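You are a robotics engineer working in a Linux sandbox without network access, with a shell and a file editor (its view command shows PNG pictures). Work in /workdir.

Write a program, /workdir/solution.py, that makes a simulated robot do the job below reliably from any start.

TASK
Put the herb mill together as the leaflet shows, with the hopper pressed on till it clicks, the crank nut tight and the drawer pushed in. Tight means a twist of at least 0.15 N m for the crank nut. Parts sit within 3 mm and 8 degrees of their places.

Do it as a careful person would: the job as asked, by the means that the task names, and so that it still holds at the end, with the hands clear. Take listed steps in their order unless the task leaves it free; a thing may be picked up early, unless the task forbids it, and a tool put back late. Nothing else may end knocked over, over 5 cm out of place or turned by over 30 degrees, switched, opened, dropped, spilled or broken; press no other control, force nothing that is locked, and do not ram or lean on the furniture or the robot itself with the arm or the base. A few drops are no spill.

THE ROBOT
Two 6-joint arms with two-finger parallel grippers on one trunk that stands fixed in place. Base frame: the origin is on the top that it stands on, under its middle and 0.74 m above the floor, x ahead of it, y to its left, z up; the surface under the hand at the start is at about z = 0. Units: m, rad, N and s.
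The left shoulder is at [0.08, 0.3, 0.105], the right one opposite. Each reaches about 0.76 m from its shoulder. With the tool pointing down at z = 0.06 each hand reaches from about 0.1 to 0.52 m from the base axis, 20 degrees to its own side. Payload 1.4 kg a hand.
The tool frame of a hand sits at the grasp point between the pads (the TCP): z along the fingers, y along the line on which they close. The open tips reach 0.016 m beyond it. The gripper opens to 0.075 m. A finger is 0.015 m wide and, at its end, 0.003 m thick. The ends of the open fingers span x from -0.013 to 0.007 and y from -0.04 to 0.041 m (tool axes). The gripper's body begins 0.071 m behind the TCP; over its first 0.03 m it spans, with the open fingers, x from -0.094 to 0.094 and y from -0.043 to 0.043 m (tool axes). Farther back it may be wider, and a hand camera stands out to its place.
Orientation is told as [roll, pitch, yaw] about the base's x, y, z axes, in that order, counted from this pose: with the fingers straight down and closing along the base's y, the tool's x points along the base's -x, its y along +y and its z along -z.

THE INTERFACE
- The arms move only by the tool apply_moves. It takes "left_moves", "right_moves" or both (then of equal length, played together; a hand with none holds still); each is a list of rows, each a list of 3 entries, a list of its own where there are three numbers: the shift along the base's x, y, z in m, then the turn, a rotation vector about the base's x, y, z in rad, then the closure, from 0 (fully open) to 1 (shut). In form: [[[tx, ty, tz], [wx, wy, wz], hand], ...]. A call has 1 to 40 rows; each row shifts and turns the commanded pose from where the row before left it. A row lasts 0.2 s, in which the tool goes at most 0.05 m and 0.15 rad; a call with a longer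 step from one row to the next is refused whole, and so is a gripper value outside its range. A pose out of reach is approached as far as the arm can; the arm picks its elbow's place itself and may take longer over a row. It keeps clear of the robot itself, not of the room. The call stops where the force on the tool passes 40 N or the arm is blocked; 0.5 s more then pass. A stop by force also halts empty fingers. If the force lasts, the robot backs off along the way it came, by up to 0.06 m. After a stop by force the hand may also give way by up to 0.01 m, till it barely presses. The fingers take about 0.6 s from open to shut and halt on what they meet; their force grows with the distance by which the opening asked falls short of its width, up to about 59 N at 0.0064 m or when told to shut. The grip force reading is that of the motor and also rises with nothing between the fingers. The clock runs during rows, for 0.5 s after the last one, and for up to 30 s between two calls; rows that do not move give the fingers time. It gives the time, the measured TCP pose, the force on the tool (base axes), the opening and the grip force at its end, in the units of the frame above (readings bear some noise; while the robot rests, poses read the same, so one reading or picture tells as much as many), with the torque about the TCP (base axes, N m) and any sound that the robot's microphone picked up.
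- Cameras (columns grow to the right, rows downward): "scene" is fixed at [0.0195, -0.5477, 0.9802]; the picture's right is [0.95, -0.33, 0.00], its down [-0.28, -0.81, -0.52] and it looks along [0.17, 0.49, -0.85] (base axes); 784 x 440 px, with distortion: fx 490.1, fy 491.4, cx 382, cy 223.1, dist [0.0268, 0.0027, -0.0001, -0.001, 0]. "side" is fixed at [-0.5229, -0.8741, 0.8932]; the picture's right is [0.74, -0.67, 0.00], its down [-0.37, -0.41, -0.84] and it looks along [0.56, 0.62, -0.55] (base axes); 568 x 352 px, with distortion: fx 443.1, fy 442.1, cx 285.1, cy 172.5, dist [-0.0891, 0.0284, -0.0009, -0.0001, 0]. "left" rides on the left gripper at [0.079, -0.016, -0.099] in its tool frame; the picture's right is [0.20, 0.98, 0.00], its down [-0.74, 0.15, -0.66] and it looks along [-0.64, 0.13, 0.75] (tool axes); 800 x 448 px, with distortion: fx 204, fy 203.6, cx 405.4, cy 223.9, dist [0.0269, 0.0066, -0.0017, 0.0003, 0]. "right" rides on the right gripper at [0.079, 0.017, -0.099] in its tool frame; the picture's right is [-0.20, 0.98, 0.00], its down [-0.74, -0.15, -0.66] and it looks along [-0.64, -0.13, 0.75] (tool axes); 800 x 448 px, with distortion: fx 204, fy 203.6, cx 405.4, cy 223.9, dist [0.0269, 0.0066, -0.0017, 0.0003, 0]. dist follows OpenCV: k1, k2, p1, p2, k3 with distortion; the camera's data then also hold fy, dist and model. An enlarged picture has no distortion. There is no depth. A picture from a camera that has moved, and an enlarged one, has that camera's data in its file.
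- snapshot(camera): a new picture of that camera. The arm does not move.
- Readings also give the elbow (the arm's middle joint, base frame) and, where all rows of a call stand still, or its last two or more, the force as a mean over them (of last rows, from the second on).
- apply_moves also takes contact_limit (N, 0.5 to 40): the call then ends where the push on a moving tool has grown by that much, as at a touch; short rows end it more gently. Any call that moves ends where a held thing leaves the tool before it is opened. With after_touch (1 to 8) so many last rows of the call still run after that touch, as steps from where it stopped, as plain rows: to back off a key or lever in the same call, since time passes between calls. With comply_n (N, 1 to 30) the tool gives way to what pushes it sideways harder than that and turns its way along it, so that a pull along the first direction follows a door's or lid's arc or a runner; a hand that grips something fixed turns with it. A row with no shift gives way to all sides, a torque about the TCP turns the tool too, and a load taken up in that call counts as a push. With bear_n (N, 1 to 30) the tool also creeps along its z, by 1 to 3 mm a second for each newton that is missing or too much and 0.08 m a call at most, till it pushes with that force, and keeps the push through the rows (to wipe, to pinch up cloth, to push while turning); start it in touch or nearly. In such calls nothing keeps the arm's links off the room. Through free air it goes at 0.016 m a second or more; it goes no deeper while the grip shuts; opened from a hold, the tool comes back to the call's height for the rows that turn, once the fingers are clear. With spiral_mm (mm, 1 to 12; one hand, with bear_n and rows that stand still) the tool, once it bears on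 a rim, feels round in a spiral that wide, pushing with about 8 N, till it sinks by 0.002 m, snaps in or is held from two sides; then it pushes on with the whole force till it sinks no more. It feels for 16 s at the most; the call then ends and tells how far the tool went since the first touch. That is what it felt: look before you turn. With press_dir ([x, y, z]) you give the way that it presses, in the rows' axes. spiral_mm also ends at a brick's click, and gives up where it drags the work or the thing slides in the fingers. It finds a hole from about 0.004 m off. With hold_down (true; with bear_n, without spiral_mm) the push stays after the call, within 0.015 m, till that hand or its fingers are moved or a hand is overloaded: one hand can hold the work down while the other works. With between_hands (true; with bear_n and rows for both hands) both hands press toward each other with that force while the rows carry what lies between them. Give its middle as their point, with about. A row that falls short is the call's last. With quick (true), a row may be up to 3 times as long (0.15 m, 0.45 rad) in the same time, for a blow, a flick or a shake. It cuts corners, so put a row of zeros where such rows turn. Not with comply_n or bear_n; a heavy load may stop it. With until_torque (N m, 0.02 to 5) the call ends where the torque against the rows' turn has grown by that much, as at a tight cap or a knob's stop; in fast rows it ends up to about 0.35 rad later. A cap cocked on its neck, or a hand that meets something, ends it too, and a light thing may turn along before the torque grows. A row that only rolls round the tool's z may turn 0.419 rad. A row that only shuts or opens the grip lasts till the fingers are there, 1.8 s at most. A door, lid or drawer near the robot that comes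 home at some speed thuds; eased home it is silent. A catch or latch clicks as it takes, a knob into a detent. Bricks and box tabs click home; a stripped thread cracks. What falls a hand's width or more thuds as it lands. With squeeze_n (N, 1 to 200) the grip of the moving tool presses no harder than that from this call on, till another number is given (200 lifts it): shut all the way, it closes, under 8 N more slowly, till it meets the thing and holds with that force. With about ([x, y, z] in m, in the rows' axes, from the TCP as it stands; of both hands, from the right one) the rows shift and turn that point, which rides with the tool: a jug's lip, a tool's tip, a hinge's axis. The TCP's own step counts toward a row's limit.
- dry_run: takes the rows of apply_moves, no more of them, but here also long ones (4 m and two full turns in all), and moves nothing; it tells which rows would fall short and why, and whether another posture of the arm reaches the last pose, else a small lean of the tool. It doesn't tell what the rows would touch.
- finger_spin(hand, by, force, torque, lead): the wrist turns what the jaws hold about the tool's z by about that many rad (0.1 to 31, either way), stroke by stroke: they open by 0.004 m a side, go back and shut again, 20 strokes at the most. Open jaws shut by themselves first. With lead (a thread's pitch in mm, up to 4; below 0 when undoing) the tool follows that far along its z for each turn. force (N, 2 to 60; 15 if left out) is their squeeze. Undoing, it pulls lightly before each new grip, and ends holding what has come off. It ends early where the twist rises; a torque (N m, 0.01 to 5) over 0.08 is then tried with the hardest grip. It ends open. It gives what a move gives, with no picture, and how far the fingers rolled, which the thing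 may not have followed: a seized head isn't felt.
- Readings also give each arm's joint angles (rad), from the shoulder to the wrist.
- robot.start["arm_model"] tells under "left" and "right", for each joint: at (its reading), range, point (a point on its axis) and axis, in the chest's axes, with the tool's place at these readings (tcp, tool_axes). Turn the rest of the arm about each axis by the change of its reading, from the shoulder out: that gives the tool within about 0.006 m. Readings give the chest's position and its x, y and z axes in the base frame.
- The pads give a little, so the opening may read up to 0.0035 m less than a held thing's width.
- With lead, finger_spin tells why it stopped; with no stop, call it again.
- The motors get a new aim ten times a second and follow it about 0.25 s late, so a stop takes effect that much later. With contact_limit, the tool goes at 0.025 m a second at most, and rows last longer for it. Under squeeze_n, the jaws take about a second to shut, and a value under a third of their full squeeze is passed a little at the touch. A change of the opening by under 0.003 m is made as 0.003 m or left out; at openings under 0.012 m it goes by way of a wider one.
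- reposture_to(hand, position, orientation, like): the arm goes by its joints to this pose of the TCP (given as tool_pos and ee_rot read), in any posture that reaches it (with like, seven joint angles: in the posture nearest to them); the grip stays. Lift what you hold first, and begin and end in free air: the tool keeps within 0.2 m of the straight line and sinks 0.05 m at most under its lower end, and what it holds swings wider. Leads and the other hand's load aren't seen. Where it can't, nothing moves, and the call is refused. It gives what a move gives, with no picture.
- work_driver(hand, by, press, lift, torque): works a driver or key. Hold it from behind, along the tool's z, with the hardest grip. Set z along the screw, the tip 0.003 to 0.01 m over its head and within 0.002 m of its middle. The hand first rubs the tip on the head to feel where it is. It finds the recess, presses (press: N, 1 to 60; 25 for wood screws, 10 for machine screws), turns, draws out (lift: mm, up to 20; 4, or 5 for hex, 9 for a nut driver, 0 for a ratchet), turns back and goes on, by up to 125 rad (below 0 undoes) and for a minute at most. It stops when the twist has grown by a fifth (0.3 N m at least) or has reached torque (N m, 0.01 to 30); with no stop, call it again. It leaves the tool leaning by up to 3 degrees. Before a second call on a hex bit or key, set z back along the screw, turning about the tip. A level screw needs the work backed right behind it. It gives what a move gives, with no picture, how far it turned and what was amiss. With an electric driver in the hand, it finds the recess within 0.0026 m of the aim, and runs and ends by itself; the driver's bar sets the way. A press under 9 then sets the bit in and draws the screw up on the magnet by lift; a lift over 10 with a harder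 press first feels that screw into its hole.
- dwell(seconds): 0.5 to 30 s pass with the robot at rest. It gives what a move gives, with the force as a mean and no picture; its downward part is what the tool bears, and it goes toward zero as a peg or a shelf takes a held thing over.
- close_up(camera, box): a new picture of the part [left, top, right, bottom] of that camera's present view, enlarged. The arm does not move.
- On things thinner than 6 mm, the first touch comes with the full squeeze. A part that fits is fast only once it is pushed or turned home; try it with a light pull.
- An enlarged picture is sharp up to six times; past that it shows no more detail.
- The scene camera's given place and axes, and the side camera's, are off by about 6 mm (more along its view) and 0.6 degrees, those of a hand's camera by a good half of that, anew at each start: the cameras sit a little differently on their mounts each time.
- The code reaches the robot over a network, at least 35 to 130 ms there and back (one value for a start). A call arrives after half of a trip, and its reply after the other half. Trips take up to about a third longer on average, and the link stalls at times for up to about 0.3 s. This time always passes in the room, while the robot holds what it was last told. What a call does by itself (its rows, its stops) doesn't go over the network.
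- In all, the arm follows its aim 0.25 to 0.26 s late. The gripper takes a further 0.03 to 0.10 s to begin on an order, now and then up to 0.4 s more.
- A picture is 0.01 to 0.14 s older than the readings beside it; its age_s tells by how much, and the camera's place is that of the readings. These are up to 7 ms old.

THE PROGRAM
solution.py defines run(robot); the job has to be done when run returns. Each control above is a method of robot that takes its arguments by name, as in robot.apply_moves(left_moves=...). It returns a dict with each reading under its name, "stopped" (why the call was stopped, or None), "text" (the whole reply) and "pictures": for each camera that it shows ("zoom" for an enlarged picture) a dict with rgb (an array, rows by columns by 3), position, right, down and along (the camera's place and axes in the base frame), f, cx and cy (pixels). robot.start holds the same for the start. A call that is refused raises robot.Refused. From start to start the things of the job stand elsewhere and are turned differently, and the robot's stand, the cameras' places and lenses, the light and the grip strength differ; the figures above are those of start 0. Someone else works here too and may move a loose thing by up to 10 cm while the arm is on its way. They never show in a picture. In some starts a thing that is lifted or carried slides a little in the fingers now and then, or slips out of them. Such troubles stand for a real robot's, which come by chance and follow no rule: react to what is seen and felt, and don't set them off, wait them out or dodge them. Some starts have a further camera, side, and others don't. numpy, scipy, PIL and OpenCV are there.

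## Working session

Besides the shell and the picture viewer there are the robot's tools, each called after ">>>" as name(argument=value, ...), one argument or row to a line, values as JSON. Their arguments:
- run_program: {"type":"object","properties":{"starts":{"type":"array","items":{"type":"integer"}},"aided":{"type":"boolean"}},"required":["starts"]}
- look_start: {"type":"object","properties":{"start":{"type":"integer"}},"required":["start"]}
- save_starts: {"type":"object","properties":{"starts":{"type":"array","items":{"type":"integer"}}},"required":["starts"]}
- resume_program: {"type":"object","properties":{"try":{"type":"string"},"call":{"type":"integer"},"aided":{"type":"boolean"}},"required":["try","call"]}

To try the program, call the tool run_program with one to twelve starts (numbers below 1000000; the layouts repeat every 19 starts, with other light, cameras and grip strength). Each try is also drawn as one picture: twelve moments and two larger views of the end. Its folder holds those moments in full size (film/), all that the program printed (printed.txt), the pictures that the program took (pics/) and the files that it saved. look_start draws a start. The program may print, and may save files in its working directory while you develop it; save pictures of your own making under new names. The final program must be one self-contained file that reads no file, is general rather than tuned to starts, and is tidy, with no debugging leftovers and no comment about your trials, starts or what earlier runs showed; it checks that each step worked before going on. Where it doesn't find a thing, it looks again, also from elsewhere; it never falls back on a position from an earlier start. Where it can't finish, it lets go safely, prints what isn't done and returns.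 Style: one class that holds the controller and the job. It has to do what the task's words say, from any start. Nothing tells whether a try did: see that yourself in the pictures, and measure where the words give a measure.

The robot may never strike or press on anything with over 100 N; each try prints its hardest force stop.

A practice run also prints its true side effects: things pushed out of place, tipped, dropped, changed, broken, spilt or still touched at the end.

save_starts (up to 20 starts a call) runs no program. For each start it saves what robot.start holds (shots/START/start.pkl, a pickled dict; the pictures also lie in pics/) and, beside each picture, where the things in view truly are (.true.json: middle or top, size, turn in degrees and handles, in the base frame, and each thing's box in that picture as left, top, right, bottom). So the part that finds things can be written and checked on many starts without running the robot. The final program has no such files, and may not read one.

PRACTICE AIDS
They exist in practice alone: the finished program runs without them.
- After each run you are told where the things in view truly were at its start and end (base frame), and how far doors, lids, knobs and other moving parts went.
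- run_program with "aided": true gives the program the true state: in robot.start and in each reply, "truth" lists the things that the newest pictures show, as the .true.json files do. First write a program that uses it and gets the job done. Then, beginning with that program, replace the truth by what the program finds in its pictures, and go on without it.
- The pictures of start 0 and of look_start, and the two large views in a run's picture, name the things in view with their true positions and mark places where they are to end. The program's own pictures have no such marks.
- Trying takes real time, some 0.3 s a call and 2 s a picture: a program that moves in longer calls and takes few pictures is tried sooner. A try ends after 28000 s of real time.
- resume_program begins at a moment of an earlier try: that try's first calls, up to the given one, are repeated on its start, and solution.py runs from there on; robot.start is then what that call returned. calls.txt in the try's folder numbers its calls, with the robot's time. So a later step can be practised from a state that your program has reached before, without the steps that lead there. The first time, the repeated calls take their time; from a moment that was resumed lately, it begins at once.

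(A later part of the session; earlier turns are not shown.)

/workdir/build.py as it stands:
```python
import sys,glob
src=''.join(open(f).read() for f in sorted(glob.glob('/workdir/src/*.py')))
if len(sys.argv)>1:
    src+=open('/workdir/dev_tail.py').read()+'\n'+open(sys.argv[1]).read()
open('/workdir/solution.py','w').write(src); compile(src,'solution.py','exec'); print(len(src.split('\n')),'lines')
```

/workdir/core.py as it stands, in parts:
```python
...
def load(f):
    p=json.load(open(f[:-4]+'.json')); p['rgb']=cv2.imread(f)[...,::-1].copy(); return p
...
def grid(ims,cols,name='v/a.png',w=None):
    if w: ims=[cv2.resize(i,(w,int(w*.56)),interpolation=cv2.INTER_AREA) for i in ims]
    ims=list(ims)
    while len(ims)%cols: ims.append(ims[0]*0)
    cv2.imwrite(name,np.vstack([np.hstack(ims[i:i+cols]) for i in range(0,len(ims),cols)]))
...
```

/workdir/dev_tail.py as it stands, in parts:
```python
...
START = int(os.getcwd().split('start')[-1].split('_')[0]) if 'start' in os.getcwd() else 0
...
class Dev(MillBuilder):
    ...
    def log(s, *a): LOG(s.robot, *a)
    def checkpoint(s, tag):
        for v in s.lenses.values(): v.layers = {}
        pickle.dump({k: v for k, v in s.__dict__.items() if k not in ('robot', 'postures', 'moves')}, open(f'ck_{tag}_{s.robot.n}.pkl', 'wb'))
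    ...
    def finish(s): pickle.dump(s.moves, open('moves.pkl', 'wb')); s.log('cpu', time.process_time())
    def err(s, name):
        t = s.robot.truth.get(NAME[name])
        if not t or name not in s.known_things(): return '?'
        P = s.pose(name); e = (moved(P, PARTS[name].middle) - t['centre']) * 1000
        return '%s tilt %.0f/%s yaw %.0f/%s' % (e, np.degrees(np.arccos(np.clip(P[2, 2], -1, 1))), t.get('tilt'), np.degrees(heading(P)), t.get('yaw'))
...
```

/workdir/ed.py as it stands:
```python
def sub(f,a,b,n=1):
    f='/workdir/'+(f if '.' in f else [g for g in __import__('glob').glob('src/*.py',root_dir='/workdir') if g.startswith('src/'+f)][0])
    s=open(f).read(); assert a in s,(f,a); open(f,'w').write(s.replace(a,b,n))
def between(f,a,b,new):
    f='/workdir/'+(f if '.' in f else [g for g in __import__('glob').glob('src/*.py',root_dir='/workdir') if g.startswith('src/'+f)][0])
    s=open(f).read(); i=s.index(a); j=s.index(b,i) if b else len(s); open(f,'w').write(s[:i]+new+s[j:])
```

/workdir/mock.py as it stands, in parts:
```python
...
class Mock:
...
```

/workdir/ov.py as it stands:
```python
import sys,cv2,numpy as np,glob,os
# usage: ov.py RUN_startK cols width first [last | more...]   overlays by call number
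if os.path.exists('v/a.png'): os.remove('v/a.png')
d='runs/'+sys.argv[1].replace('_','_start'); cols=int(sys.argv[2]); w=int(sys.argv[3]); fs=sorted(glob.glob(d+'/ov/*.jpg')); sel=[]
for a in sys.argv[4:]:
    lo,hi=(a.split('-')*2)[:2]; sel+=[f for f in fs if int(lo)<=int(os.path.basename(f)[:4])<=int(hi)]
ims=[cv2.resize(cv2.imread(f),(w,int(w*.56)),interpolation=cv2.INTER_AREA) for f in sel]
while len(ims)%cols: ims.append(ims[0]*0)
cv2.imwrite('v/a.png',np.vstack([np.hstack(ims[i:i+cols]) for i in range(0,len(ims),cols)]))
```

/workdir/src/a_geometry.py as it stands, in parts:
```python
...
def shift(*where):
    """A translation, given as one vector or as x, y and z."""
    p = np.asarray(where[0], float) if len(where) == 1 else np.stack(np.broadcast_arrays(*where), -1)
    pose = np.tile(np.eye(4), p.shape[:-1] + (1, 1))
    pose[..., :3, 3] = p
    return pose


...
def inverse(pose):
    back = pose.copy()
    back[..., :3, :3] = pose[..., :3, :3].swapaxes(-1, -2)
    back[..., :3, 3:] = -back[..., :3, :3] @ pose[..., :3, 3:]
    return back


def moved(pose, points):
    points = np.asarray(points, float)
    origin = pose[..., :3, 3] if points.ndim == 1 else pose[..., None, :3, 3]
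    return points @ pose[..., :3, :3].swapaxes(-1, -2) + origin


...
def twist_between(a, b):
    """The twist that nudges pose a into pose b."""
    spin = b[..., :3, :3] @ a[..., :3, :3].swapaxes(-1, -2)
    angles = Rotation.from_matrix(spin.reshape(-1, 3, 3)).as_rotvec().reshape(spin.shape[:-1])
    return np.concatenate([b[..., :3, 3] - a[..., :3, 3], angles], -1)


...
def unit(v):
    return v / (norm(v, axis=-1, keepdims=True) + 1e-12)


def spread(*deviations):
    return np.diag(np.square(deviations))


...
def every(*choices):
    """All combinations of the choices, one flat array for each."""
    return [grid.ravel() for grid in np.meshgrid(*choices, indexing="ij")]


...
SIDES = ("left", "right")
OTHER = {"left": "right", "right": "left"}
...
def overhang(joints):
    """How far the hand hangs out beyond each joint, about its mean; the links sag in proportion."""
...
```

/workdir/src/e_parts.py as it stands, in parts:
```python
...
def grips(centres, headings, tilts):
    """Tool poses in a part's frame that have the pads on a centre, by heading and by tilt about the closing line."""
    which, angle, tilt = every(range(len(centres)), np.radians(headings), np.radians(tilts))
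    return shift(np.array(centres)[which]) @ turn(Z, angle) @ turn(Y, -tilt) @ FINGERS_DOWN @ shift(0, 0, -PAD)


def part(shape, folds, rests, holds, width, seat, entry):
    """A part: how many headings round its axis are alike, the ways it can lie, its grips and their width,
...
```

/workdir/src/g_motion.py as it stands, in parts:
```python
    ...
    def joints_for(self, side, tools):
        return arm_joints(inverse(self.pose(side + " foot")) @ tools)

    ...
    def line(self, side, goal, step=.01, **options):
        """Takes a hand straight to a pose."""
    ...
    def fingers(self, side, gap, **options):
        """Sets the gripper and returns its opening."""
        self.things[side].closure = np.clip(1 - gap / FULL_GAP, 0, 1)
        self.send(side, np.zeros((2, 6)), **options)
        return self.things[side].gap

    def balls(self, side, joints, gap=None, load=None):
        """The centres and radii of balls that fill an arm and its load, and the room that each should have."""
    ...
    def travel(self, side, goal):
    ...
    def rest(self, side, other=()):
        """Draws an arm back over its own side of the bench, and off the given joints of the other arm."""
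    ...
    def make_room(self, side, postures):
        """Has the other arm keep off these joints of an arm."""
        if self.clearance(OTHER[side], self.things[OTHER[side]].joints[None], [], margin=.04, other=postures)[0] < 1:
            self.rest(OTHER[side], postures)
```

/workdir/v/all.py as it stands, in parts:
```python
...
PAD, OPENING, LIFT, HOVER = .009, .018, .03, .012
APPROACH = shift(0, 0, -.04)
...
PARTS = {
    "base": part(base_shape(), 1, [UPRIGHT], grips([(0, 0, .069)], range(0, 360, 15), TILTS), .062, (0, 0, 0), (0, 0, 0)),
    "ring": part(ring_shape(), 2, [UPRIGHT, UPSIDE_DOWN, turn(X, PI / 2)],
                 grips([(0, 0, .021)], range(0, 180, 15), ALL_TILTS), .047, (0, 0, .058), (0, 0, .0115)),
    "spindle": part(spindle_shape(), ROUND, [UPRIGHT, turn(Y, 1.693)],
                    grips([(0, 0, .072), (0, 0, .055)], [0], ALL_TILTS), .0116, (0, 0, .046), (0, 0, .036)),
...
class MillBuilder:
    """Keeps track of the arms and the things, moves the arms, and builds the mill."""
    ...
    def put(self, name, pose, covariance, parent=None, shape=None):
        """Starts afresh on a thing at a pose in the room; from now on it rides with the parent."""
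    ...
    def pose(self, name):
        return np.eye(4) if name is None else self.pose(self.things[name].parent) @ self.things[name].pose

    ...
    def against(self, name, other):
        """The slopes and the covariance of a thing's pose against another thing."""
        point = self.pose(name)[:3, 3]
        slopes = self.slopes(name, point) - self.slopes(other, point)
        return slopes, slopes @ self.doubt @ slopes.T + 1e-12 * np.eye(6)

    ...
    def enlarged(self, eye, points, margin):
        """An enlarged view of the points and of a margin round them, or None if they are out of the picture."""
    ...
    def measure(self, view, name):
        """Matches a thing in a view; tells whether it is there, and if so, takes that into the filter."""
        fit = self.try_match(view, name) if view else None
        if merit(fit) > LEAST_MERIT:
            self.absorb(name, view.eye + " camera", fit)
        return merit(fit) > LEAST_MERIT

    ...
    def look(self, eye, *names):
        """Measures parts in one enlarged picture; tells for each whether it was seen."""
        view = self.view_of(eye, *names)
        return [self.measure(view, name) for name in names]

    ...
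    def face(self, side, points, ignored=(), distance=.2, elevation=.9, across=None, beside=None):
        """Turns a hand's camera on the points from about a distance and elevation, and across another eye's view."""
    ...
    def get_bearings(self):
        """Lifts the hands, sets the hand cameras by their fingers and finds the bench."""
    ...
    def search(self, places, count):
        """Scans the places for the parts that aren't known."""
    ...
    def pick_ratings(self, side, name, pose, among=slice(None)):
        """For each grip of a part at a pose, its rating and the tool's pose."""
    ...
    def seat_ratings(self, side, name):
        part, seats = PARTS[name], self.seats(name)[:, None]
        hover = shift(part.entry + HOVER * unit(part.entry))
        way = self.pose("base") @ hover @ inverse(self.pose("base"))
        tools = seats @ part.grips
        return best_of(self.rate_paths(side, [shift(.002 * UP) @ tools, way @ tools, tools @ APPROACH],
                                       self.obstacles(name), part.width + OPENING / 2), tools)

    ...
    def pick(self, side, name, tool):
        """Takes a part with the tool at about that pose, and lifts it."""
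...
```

```bash
cd /workdir; python3 - <<'E'
from ed import *
between('h','    def view_of','    def take_vantage','''    def look(self, eye, *names, points=None):
        """Measures parts in one enlarged picture of them, or of the points; tells for each whether it was seen."""
        if points is None:
            points = np.vstack([moved(self.pose(name), PARTS[name].hull) for name in names])
        doubt = max(np.trace(self.against(name, eye + " camera")[1][:3, :3]) for name in names)
        view = self.enlarged(eye, points, .003 + 1.5 * np.sqrt(doubt))
        return [self.measure(view, name) for name in names]

''')
E
cat >> dev_tail.py <<'E'
def rel(b, name, target, other='base'):
    R = b.pose('base')[:3, :3]; t = twist_between(target, b.pose(name)); sd = np.sqrt(np.diag(b.against(name, other)[1]))
    return 'off %s sd %s' % (t * 1000, sd * 1000)
def search_all(b):
    b.get_bearings()
    x,y=every(np.arange(-.22,.34,.06),np.arange(-.48,.49,.06)); keep=(x<.17)|(np.abs(y)>.2)
    b.search(moved(b.pose('bench'),np.c_[x,y,0*x][keep]),8)
    for s in SIDES: b.rest(s)
    b.checkpoint('found')
def resume(robot, tag):
    t = robot.start['t']
    if t < 1: return Dev(robot)
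    return Dev(robot, sorted(glob.glob(f'/workdir/runs/*_start{START}/ck_{tag}_*.pkl'))[-1])
E
cat > exp/e2.py <<'E'
def run(robot):
    b=resume(robot,'found')
    try:
        if b.robot.n==0: search_all(b)
        name='ring'; part=PARTS[name]; opts=[]
        for side in SIDES:
            p,pt=b.pick_ratings(side,name,b.pose(name)); q,qt=b.seat_ratings(side,name); i=(p*q).argmax(); opts.append((p[i]*q[i],side,pt[i],qt[i],i))
        r,side,pt,qt,i=max(opts,key=lambda o:o[0]); b.log('plan',r,side,i)
        b.pick(side,name,pt); b.log('gap',b.things[side].gap*1000,b.err(name)); b.checkpoint('picked')
        like=inverse(b.pose('base')@part.seat)@qt@inverse(part.grips[i])
        def target(h): return b.pose('base')@shift(h*unit(part.entry))@part.seat@like
        def tool(h): return target(h)@inverse(b.things[name].pose)
        e=norm(part.entry); path=b.joints_for(side,np.array([tool(e+HOVER),tool(0)]))
        b.make_room(side,path); b.travel(side,path[0]); other=OTHER[side]
        pts=np.vstack([moved(target(h),part.hull) for h in (0,e+HOVER)])
        ok=b.face(other,pts,[name,'base'],distance=.18,elevation=.6,across=b.pose(side+' camera')[:3,3],beside=path); b.log('watcher',ok)
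        for h in (e+HOVER,e+.004,e+.004,e+.002,e-.003,e-.007,-.002):
            if h<e+HOVER: b.line(side,tool(h),pace=.4)
            b.log('H',h*1000,'pred',rel(b,name,target(h)))
            for eye in (side,other):
                b.look(eye,'base',name,points=pts); b.log('   ',eye,rel(b,name,target(h)))
        b.fingers(side,part.width+OPENING/2); b.put(name,b.pose(name),spread(*[.001]*3,*[.02]*3),'base')
        b.line(side,b.pose(side)@APPROACH); b.look(side,'base',name,points=pts); b.log('END',rel(b,name,target(0)),b.err(name),b.err('base'))
        b.checkpoint('ring')
    finally: b.finish()
E
python3 build.py exp/e2.py
```

```text
1547 lines
```

>>> run_program(
  starts=[0,5],
  aided=true,
)

```text
start 0: the program crashed; ended at 164 s after 72 calls; force stops 0; side effects: none; picture: runs/013_start0/film.png
truly, at the start (base frame, m): mill base middle [0.356, -0.025, 0.035], turned -60.0 degrees; ring burr middle [0.2, 0.041, 0.012], turned -126.0 degrees; burr spindle middle [0.13, 0.167, 0.056], turned 5.0 degrees; bearing bush middle [0.327, -0.212, 0.018], turned -63.0 degrees; hopper lid middle [0.378, -0.376, 0.019], turned 75.0 degrees; mill crank middle [0.145, -0.132, 0.017], turned 58.0 degrees; mill drawer middle [0.37, 0.364, 0.027], turned 150.0 degrees; mill hopper middle [0.253, 0.221, 0.038], turned -71.0 degrees; crank nut middle [0.293, -0.415, 0.015], turned -161.0 degrees; parts board middle [0.316, 0.277, 0.009], turned -90.0 degrees; parts board middle [0.318, -0.303, 0.004], turned -90.0 degrees; leaflet middle [0.578, -0.012, 0.133], turned -90.0 degrees
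truly, at the end (base frame, m): mill base middle [0.356, -0.025, 0.035], turned -60.0 degrees; ring burr middle [0.2, 0.041, 0.012], turned -126.0 degrees; burr spindle middle [0.13, 0.167, 0.056], turned 5.0 degrees; bearing bush middle [0.327, -0.212, 0.018], turned -63.0 degrees; hopper lid middle [0.378, -0.376, 0.019], turned 75.0 degrees; mill crank middle [0.145, -0.132, 0.017], turned 58.0 degrees; mill drawer middle [0.37, 0.364, 0.027], turned 150.0 degrees; mill hopper middle [0.253, 0.221, 0.038], turned -71.0 degrees; crank nut middle [0.293, -0.415, 0.015], turned -161.0 degrees; parts board middle [0.316, 0.277, 0.009], turned -90.0 degrees; parts board middle [0.318, -0.303, 0.004], turned -90.0 degrees; leaflet middle [0.578, -0.012, 0.133], turned -90.0 degrees
Traceback (most recent call last):
  File "solution.py", line 1530, in run
    b.pick(side,name,pt); b.log('gap',b.things[side].gap*1000,b.err(name)); b.checkpoint('picked')
    ~~~~~~^^^^^^^^^^^^^^
  File "solution.py", line 1438, in pick
    raise Setback(f"the {name} isn't in the hand")
<run_path>.Setback: the ring isn't in the hand

start 5: the program crashed; ended at 140 s after 73 calls; force stops 0; side effects: mill ring is still touched; picture: runs/013_start5/film.png
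truly, at the start (base frame, m): mill base middle [0.307, 0.004, 0.035], turned 94.0 degrees; ring burr middle [0.503, 0.291, 0.02], turned -15.0 degrees; burr spindle middle [0.376, 0.155, 0.064], turned -49.0 degrees; bearing bush middle [0.535, -0.29, 0.01], turned 85.0 degrees; hopper lid middle [0.359, -0.237, 0.019], turned 11.0 degrees; mill crank middle [0.215, -0.291, 0.025], turned -25.0 degrees; mill drawer middle [0.303, 0.323, 0.027], turned -157.0 degrees; mill hopper middle [0.562, 0.38, 0.036], turned 91.0 degrees; crank nut middle [0.194, -0.19, 0.015], turned -97.0 degrees; parts board middle [0.375, 0.285, 0.009], turned -94.0 degrees; parts board middle [0.332, -0.293, 0.004], turned -94.0 degrees; leaflet middle [0.614, -0.023, 0.133], turned -94.0 degrees
truly, at the end (base frame, m): mill base middle [0.307, 0.004, 0.035], turned 94.0 degrees; ring burr middle [0.493, 0.29, 0.081], turned -15.0 degrees; burr spindle middle [0.376, 0.155, 0.064], turned -49.0 degrees; bearing bush middle [0.535, -0.29, 0.01], turned 85.0 degrees; hopper lid middle [0.359, -0.237, 0.019], turned 11.0 degrees; mill crank middle [0.215, -0.291, 0.025], turned -25.0 degrees; mill drawer middle [0.303, 0.323, 0.027], turned -157.0 degrees; mill hopper middle [0.562, 0.38, 0.036], turned 91.0 degrees; crank nut middle [0.194, -0.19, 0.015], turned -97.0 degrees; parts board middle [0.375, 0.285, 0.009], turned -94.0 degrees; parts board middle [0.332, -0.293, 0.004], turned -94.0 degrees; leaflet middle [0.614, -0.023, 0.133], turned -94.0 degrees
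Traceback (most recent call last):
  File "solution.py", line 1535, in run
    b.make_room(side,path); b.travel(side,path[0]); other=OTHER[side]
                            ~~~~~~~~^^^^^^^^^^^^^^
  File "solution.py", line 1159, in travel
    raise Setback(f"the {side} arm finds no clear way")
<run_path>.Setback: the left arm finds no clear way
```

```bash
cd /workdir; for k in 0 5; do grep IDENT runs/013_start$k/log.txt | cut -c1-170; awk '$1>=63' runs/013_start$k/log.txt | cut -c1-220; done; python3 ov.py 013_0 4 450 65-99; cp v/a.png v/b.png;  python3 ov.py 013_5 4 450 64-99; python3 -c "
import cv2,numpy as np; cv2.imwrite('v/a.png',np.vstack([cv2.imread('v/b.png'),cv2.imread('v/a.png')]))"
```

```text
  30   59.0 IDENT ['base'] [359.9 -35.4   0. ] -> base [-1.5 -2.6  0.9] tilt 0/0 yaw -61/-60.0 base+1:397/0.50 base+1:330/0.45
  34   70.0 IDENT ['drawer'] [370.5 355.    8. ] -> drawer [ 3.8 -5.  -0.6] tilt 0/0 yaw 149/150.0 drawer+1:309/0.71 drawer+1:286/0.73
  38   80.0 IDENT ['hopper', 'lid'] [257.1 219.1   8. ] -> hopper [ 1.8 -3.3  2.7] tilt 1/0 yaw -0/-71.0 hopper+1:185/0.56 hopper-1:12/0.24 hopper+0:9/0.23 hopper+1:109/0
  42   90.3 IDENT ['lid'] [ 374.4 -377.4    8. ] -> lid [-4.7 -2.9  3.2] tilt 0/0 yaw -0/75.0 lid+1:174/0.65 lid-1:123/0.47 lid+1:115/0.49
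  46  103.5 IDENT ['crank'] [ 143.7 -136.    -0. ] -> crank [-2.8 -0.4 -2. ] tilt 2/0 yaw 57/58.0 crank+1:114/0.51 crank+0:23/0.26 crank+1:74/0.41
  50  113.0 IDENT ['ring'] [197.   43.3  -0. ] -> ring [ 0.6 -4.   2. ] tilt 0/0 yaw 53/-126.0 ring+1:229/0.68 ring-1:110/0.42 ring+0:81/0.36 ring+1:284/0.75
  54  123.3 IDENT ['nut', 'bush'] [ 290.9 -417.1    8. ] -> nut [-4.7 -3.4  1.8] tilt 1/0 yaw -0/-161.0 nut+1:76/0.52 nut+0:51/0.41 nut-1:34/0.30 nut+1:84/0.54
  58  133.7 IDENT ['bush'] [ 323.7 -213.     8. ] -> bush [-4.2 -2.1  3.6] tilt 0/0 yaw 0/-63.0 bush+1:112/0.62 bush+0:25/0.28 bush-1:18/0.25 bush+1:83/0.51
  62  142.4 IDENT ['spindle'] [137.3 168.   -0. ] -> spindle [ 2.1 -2.2  2.3] tilt 0/0 yaw 0/5.0 spindle+1:153/0.64 spindle-0:39/0.32 spindle+1:123/0.55
  64  150.2 REPLY ['right hand out of reach, approached as far as the arm can: row 26 (row 26: the arm would meet the other arm; short by 0.011 m and 0.105 rad)']
  64  150.2 drive right by [-137.5  198.  -113.7] to [209.4  28.3  70.2] err [  25.6  -32.6   18.5    0.3  -68.9 -417.3] dq [ -73.8 -113.    76.3  -50.5  119.1  333. ] F [-1.2 -3.7 -2.3] 
  65  150.2   match right ring score 0.66 sur 1 n 309 d [-2.3  1.3  0.9 10.4  1.9  5.6] sd [ 3.5  3.4  3.4 12.4 11.3  9.9] px/mm 6.1
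  66  154.6 REPLY ['right hand out of reach, approached as far as the arm can: row 18 (row 18: the arm would meet the other arm; short by 0.005 m and 0.035 rad)']
  66  154.6 drive right by [-29.8  38.7 -41.4] to [205.   33.2  46.6] err [  33.7  -32.1   29.5   28.5  -78.1 -482.4] dq [ -91.1 -136.5   66.8  -52.   132.5  378.3] F [ 0.5 -1.1  0.9] {'pace': 0.4}
  67  154.6   match right ring score 0.66 sur 1 n 308 d [-0.9 -0.7 -0.1  1.1  2.1  4. ] sd [1.2 1.5 1.4 6.7 6.2 6.9] px/mm 6.5
  68  159.8 drive right by [-35.6  35.5 -45.4] to [202.5  36.4  31.1] err [  35.1  -31.6   33.8   25.3  -87.1 -478.8] dq [ -88.3 -140.    55.9  -35.2  142.8  375.1] F [0.5 1.3 2. ] {'pace': 0.4}
  69  159.8   match right ring score 0.68 sur 0 n 282 d [-0.1  0.7  0.1  3.9 -0.5  1.3] sd [0.9 1.1 1.  5.2 4.9 5.6] px/mm 6.8
  71  163.7 drive right by [-0. -0. 30.] to [236.6   4.9  94.2] err [ -5.1  -7.3  21.3  72.7 -31.1   4.3] dq [   0.  -111.3   55.5  -22.8   -7.    -2.2] F [-1.  -0.9 -2.4] {'pace': 0.4}
  72  163.7   match right ring score 0.06 sur 3 n 321 d [ -0.6   0.9   1.1   1.  -18.5  -6.1] sd [ 1.   1.1  1.  30.1 30.1 30.3] px/mm 6.8
  72  163.7 cpu 20.099601991
  30   51.9 IDENT ['base'] [309.5 -30.3   0. ] -> base [ 9.4 -2.1  0.6] tilt 1/0 yaw 94/94.0 base+1:309/0.45 base+1:259/0.41
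  34   59.6 IDENT ['drawer'] [313.4 329.3   8. ] -> drawer [10.9 -1.3 -0.9] tilt 1/0 yaw -157/-157.0 drawer+1:266/0.68 drawer+1:283/0.68
  38   69.7 IDENT ['hopper', 'lid'] [573.8 382.1   0. ] -> hopper [ 8.9 -3.3 -0.1] tilt 11/10 yaw 0/91.0 hopper+1:150/0.53 hopper+0:18/0.26 lid-1:9/0.22 hopper+1:198/0.59
  42   78.0 IDENT ['lid'] [ 365.5 -234.5    8. ] -> lid [ 6.3 -0.9  3.1] tilt 0/0 yaw 0/11.0 lid+1:138/0.62 lid-1:50/0.34 lid+1:156/0.59
  46   88.4 IDENT ['crank'] [ 224.6 -291.3    8. ] -> crank [ 9.7  0.4 -0.8] tilt 1/0 yaw -24/-25.0 crank+1:133/0.66 crank+0:37/0.33 crank+1:31/0.31
  50   97.3 IDENT ['ring'] [511.5 296.1   8. ] -> ring [12.3 -2.9  0.4] tilt 0/0 yaw 165/-15.0 ring+1:247/0.72 ring-1:95/0.38 ring+0:46/0.30 ring+1:271/0.74
  54  107.3 IDENT ['nut', 'bush'] [ 546.2 -288.4   -0. ] -> bush [ 7.9 -2.   2.2] tilt 180/180 yaw 180/85.0 bush-1:129/0.57 nut-1:119/0.55 nut+1:98/0.63 bush-1:117/0.53
  58  117.1 IDENT ['nut'] [ 200.9 -189.3    8. ] -> nut [7.4 1.  3.3] tilt 2/0 yaw 0/-97.0 nut+1:78/0.54 nut-1:40/0.31 nut+0:32/0.33 nut+1:55/0.44
  62  125.5 IDENT ['spindle'] [384.8 162.    8. ] -> spindle [10.5  0.8  2.6] tilt 0/0 yaw 0/-49.0 spindle+1:150/0.63 spindle-0:31/0.29 spindle+1:112/0.52
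  64  131.7 drive left by [ 48.1  -1.1 -80.4] to [497.5 284.9  74.6] err [  2.    0.8   5.9   0.4 -16.1   6.1] dq [ 1.4 -9.  -6.7  0.2 -2.8 -4. ] F [-0.2  0.8  0.9] 
  65  131.7   match left ring score 0.79 sur 0 n 326 d [ 0.1  0.2  0.2 -0.2  0.5  2.5] sd [ 2.6  2.7  2.8  7.2 10.   9. ] px/mm 7.2
  66  133.1 drive left by [  6.6   1.5 -28.1] to [506.4 287.3  52.5] err [ -0.4  -1.6   4.3  -0.7 -11.4   1.3] dq [ -3.7 -14.4   7.1  -3.6  -1.6  -4.7] F [ 0.7 -1.2  2. ] {'pace': 0.4}
  67  133.1   match left ring score 0.72 sur 0 n 320 d [0.3 0.2 0.2 3.  1.6 2.2] sd [1.1 1.6 1.3 5.3 5.4 6.3] px/mm 7.9
  68  134.4 drive left by [  6.2   2.7 -18.9] to [512.3 288.9  37.7] err [ 0.2 -1.8  4.3 -4.3 -7.9 -2.5] dq [-2.4 -9.6 -0.9  2.5  3.8 -1.5] F [-0.7 -1.6  3.1] {'pace': 0.4}
  69  134.4   match left ring score 0.70 sur 1 n 308 d [ 0.3 -0.4  0.1  1.7  0.5  1.2] sd [0.9 0.9 1.  4.3 4.5 4.9] px/mm 8.6
  71  138.4 drive left by [-0. -0. 30.] to [513.7 287.6  72. ] err [ -6.2   0.5 -10.4   2.5  41.   -1.5] dq [ 0.3 18.2  5.6 17.  -0.3  2.1] F [-2.6 -1.5 -3.7] {'pace': 0.4}
  72  138.4   match left ring score 0.74 sur 3 n 302 d [ 0.2 -1.6 -0.5  3.   2.   4.4] sd [ 1.1  1.   1.  30.1 30.1 30.3] px/mm 8.7
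  72  138.4 gap 47.0 [12.6 -0.9  0.7] tilt 3/3 yaw 165/-15.0
  73  139.8 drive left by [-0. -0. 50.] to [507.3 288.5 111.8] err [-2.8  0.3 -8.  -0.1 21.9  0.6] dq [ 0.6  9.  14.2 -1.4  0.8 -0.2] F [-5.1  0.1 -4.2] 
  73  139.8 cpu 19.491991876
```

View /workdir/v/a.png

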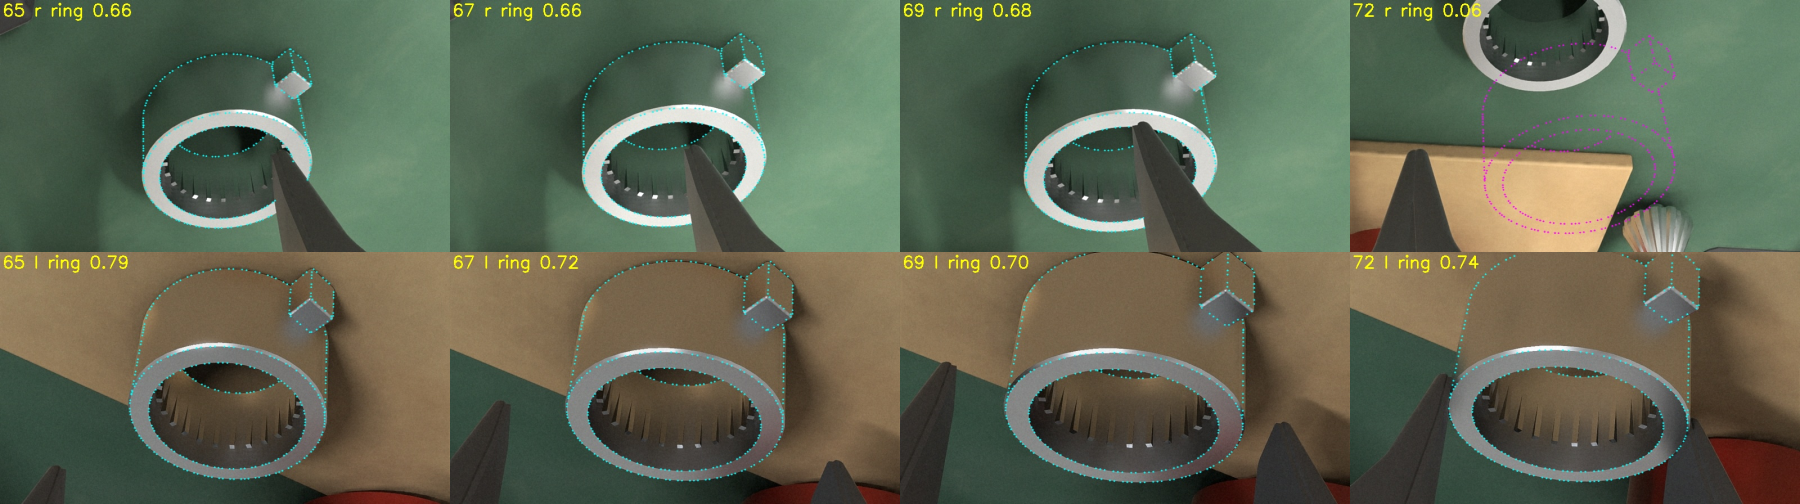

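```bash
cd /workdir; ls runs/013_start0/film | tail -4; cat > t_lag.py <<'E'
from core import *
for d in sys.argv[1:]:
    M=pickle.load(open(d+'/moves.pkl','rb'))
    for side in SIDES:
        out=''
        for j in range(6):
            rows=[(( a1[j]-r1[j])*s1[j],overhang(r1)[j],s1[j],abs(r1[j]-r0[j])) for sd,r0,a0,s0,r1,a1,s1,e,k in M if sd==side and abs(r1[j]-r0[j])>.01 and abs(a1-r1).max()<.06 and not set(k)-{'pace'}]
            R=np.array(rows)*[1000,1,1,1]
            if len(R)<4: continue
            A=np.c_[np.ones(len(R)),R[:,1],R[:,2],R[:,1]*R[:,2]]; c=np.linalg.lstsq(A,R[:,0],rcond=None)[0]
            out+=' J%d %.0f±%.1f'%(j+1,R[:,0].mean(),R[:,0].std())+(' [%.0f %.0f %.0f %.0f]±%.1f'%(*c,(A@c-R[:,0]).std()) if j in(1,2) else ' b%.0f'%c[2])
        print(d[-9:],side[0],out)
E
python3 t_lag.py runs/012* runs/013*; python3 - <<'E'
from core import *
import glob
fs=sorted(glob.glob('runs/013_start0/film/*'))
print(len(fs)); grid([cv2.imread(f) for f in fs[-3:]],2,w=800)
E
```

```text
08_103s.png
09_134s.png
10_150s.png
11_164s.png
12_start0 l  J1 8±3.1 b0 J2 12±7.0 [21 79 -5 -36]±1.9 J3 17±5.5 [13 86 -5 -0]±2.9 J4 15±3.2 b1 J5 18±4.0 b-1 J6 14±3.9 b-0
12_start0 r  J1 7±5.4 b3 J2 11±8.3 [23 113 -8 -46]±2.8 J3 16±6.2 [6 195 3 -117]±3.8 J4 14±3.4 b1 J5 11±5.0 b1 J6 11±3.3 b1
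2_start10 l  J1 5±6.0 b-4 J2 16±8.6 [19 78 -1 -3]±2.6 J3 19±7.6 [15 80 1 -110]±5.3 J4 16±4.0 b-2 J5 14±5.9 b-4 J6 17±7.4 b-6
2_start10 r  J1 10±4.9 b2 J2 13±7.7 [20 83 -6 -24]±2.7 J3 16±4.0 [14 38 -1 24]±3.8 J4 17±6.0 b0 J5 15±9.9 b1 J6 14±7.8 b1
12_start2 l  J1 6±4.1 b-1 J2 15±7.1 [18 68 -1 8]±5.0 J3 16±8.9 [14 44 -3 21]±8.6 J4 14±6.4 b2 J5 14±3.2 b2 J6 13±4.5 b-3
12_start2 r  J1 6±6.6 b5 J2 14±6.9 [22 83 -4 -28]±3.1 J3 20±6.9 [16 70 0 -68]±5.7 J4 14±4.9 b-0 J5 14±5.3 b2 J6 12±6.0 b3
12_start5 l  J1 5±4.5 b-2 J2 14±7.7 [18 58 -0 -5]±4.8 J3 20±7.2 [17 72 -5 43]±5.8 J4 14±7.0 b1 J5 14±3.7 b-1 J6 12±6.1 b-3
12_start5 r  J1 3±6.3 b2 J2 11±6.4 [19 67 -2 -14]±3.2 J3 17±5.6 [17 -14 -4 27]±4.4 J4 19±4.5 b-2 J5 11±8.6 b-1 J6 16±5.8 b0
13_start0 l  J1 9±2.6 b0 J2 9±4.9 [15 45 -7 -37]±1.7 J3 16±3.4 [15 41 -2 -9]±2.3 J4 17±3.7 b-0 J5 18±4.5 b0 J6 15±4.3 b-1
13_start0 r  J1 6±3.1 b-2 J2 14±7.3 [19 84 -2 8]±3.2 J3 15±8.0 [13 130 -5 -56]±4.3 J4 13±5.2 b3 J5 14±3.7 b-2 J6 12±3.2 b-0
13_start5 l  J1 7±2.7 b1 J2 17±5.9 [16 66 0 18]±3.0 J3 20±6.9 [19 7 -5 -18]±3.9 J4 11±7.2 b-3 J5 14±5.4 b2 J6 13±3.1 b0
13_start5 r  J1 10±36.3 b32 J2 6±20.7 [22 182 -1 -17]±17.6 J3 17±17.2 [16 70 -3 -158]±15.1 J4 16±19.7 b4 J5 16±24.5 b19 J6 25±22.6 b21
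12
```

View /workdir/v/a.png

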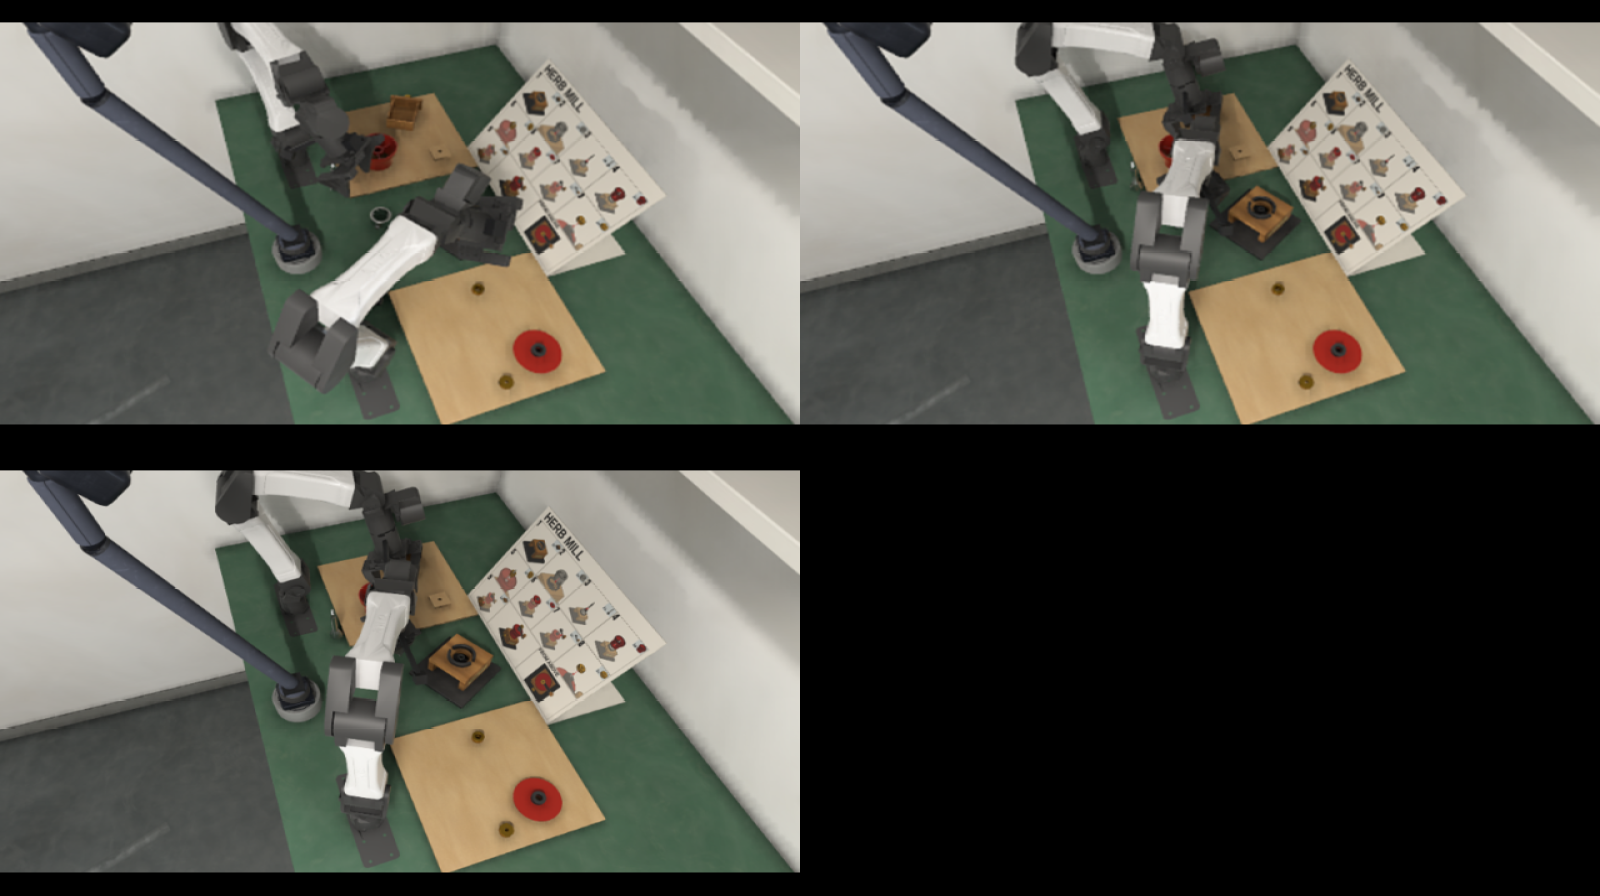

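```bash
cd /workdir; grep -A1 -h REPLY runs/01[123]*/log.txt | cut -c1-250; python3 - <<'E'
from mock import *
b=MillBuilder(Mock(0))
for d in ('runs/013_start0','runs/013_start5'):
    M=pickle.load(open(d+'/moves.pkl','rb')); last={}
    for sd,r0,a0,s0,r1,a1,s1,e,k in M:
        last[sd]=r1
        if len(last)<2: continue
        A,ra,_=b.balls(sd,r1); B,rb,_=b.balls(OTHER[sd],last[OTHER[sd]]); D=cdist(A,B)-ra[:,None]-rb; i,j=np.unravel_index(D.argmin(),D.shape)
        pole=np.hypot(A[:,0],A[:,1])-ra
        if abs(e).max()>.03 or D.min()<.15: print(sd,r1,'err %.3f'%abs(e).max(),'d %.3f'%D.min(),A[i],B[j],'pole %.3f'%pole.min(),A[pole.argmin()])
E
```

```text
  64  150.2 REPLY ['right hand out of reach, approached as far as the arm can: row 26 (row 26: the arm would meet the other arm; short by 0.011 m and 0.105 rad)']
  64  150.2 drive right by [-137.5  198.  -113.7] to [209.4  28.3  70.2] err [  25.6  -32.6   18.5    0.3  -68.9 -417.3] dq [ -73.8 -113.    76.3  -50.5  119.1  333. ] F [-1.2 -3.7 -2.3] 
--
  66  154.6 REPLY ['right hand out of reach, approached as far as the arm can: row 18 (row 18: the arm would meet the other arm; short by 0.005 m and 0.035 rad)']
  66  154.6 drive right by [-29.8  38.7 -41.4] to [205.   33.2  46.6] err [  33.7  -32.1   29.5   28.5  -78.1 -482.4] dq [ -91.1 -136.5   66.8  -52.   132.5  378.3] F [ 0.5 -1.1  0.9] {'pace': 0.4}
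--
  22   37.3 REPLY ['right hand out of reach, approached as far as the arm can: row 8 (row 8: the arm would meet the other arm; short by 0.005 m and 0.017 rad)']
  22   37.3 drive right by [-22.7 204.3  -8.5] to [ 340.4 -112.6  184.8] err [  1.6  -5.8  -0.1   7.9   9.4 -10.3] dq [-21.7  -9.1   6.2   0.4 -14.   -9.8] F [-2.1 -4.  -1.9] 
right [0.7843 0.1987 1.4499 1.1926 0.3023 0.8793] err 0.006 d 0.066 [ 0.2111 -0.0407  0.2265] [0.1729 0.0618 0.2429] pole 0.182 [ 0.2111 -0.0407  0.2265]
right [1.1343 0.1104 1.5309 1.2647 0.2881 1.4836] err 0.008 d 0.116 [0.2135 0.0581 0.2416] [0.2479 0.1934 0.2382] pole 0.076 [0.1017 0.0403 0.2439]
left [-1.2958 -0.4416  2.0672  0.919  -0.2638 -0.3822] err 0.010 d 0.097 [0.1355 0.0059 0.2701] [ 0.1241 -0.1129  0.252 ] pole 0.095 [0.0939 0.0511 0.2237]
right [ 0.6194 -0.4249  2.1315  0.6576  0.5581  1.1419] err 0.006 d 0.110 [ 0.2286 -0.0969  0.2009] [0.1355 0.0059 0.2701] pole 0.215 [ 0.2286 -0.0969  0.2009]
right [ 1.0913  0.2158  1.7151  0.9766 -0.1061 -0.7528] err 0.333 d 0.030 [0.2423 0.0716 0.1945] [0.2313 0.1267 0.2535] pole 0.147 [ 0.1725 -0.0836  0.3535]
right [ 1.0921  0.2137  1.7681  0.8789 -0.0965 -0.6919] err 0.378 d 0.037 [0.2473 0.0736 0.1858] [0.2313 0.1267 0.2535] pole 0.146 [ 0.1718 -0.0846  0.3451]
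right [ 1.1053  0.2315  1.7923  0.8413 -0.0865 -0.6865] err 0.375 d 0.039 [0.2155 0.0079 0.246 ] [0.2313 0.1267 0.2535] pole 0.143 [ 0.1706 -0.0799  0.3371]
right [ 1.1049  0.099   1.753   0.932  -0.0999 -0.6945] err 0.111 d 0.018 [0.2348 0.0615 0.2306] [0.2313 0.1267 0.2535] pole 0.145 [ 0.156  -0.1091  0.3716]
right [ 0.8405  0.1131  1.5571  1.3676  0.3062 -1.3426] err 0.022 d 0.055 [ 0.2624 -0.07    0.3375] [0.2986 0.0255 0.3166] pole 0.202 [ 0.2027 -0.1406  0.4014]
right [-0.1746 -0.7306  1.878   1.4119  0.0574 -1.854 ] err 0.082 d 0.302 [ 0.2134 -0.2839  0.3378] [0.2986 0.0255 0.3166] pole 0.240 [-0.0583 -0.2791  0.2616]
right [ 0.6243  0.0545  1.5734  1.2178 -0.3357 -1.0829] err 0.030 d 0.065 [ 0.3016 -0.0528  0.2867] [0.2986 0.0255 0.3166] pole 0.233 [ 0.1631 -0.2257  0.4136]
right [ 0.8752 -0.5279  2.222   0.6223  0.3122  1.4971] err 0.035 d 0.092 [ 0.2505 -0.0578  0.2739] [0.2986 0.0255 0.3166] pole 0.116 [ 0.1447 -0.0364  0.2398]
right [ 0.4144 -0.5699  2.223   0.67    0.4259  0.9328] err 0.051 d 0.403 [ 0.2147 -0.1561  0.1937] [0.0866 0.3071 0.1949] pole 0.232 [ 0.2147 -0.1561  0.1937]
right [ 0.004  -0.5115  2.2351  0.4653 -0.1791 -1.3226] err 0.052 d 0.516 [ 0.0653 -0.3     0.1314] [0.0818 0.3058 0.1351] pole 0.255 [ 0.0066 -0.3002  0.236 ]
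right [-0.4962 -0.4084  1.946   1.3728 -0.2697 -1.0469] err 0.042 d 0.491 [-0.0146 -0.2596  0.3475] [0.0964 0.3097 0.3145] pole 0.215 [-0.0146 -0.2596  0.3475]
right [ 0.3454 -0.352   1.926   1.3725  0.4755  1.2259] err 0.047 d 0.409 [ 0.1899 -0.1679  0.2241] [0.0866 0.3071 0.1949] pole 0.220 [ 0.1899 -0.1679  0.2241]
right [-0.1439  0.5888  0.8839  1.1408 -0.4551 -1.3955] err 0.097 d 0.406 [ 0.5065 -0.2764  0.259 ] [0.4038 0.1609 0.2188] pole 0.275 [ 0.0963 -0.3053  0.1301]
right [ 0.195  -0.2047  1.784   1.4809 -0.4527 -1.2381] err 0.048 d 0.311 [ 0.33   -0.1836  0.2684] [0.4038 0.1609 0.2188] pole 0.261 [ 0.0617 -0.2997  0.1933]
right [ 0.9395 -0.4698  2.1124  0.9105  0.5466  1.2832] err 0.037 d 0.235 [ 0.2778 -0.0742  0.182 ] [0.4038 0.1609 0.2188] pole 0.119 [ 0.1323 -0.0753  0.2047]
```

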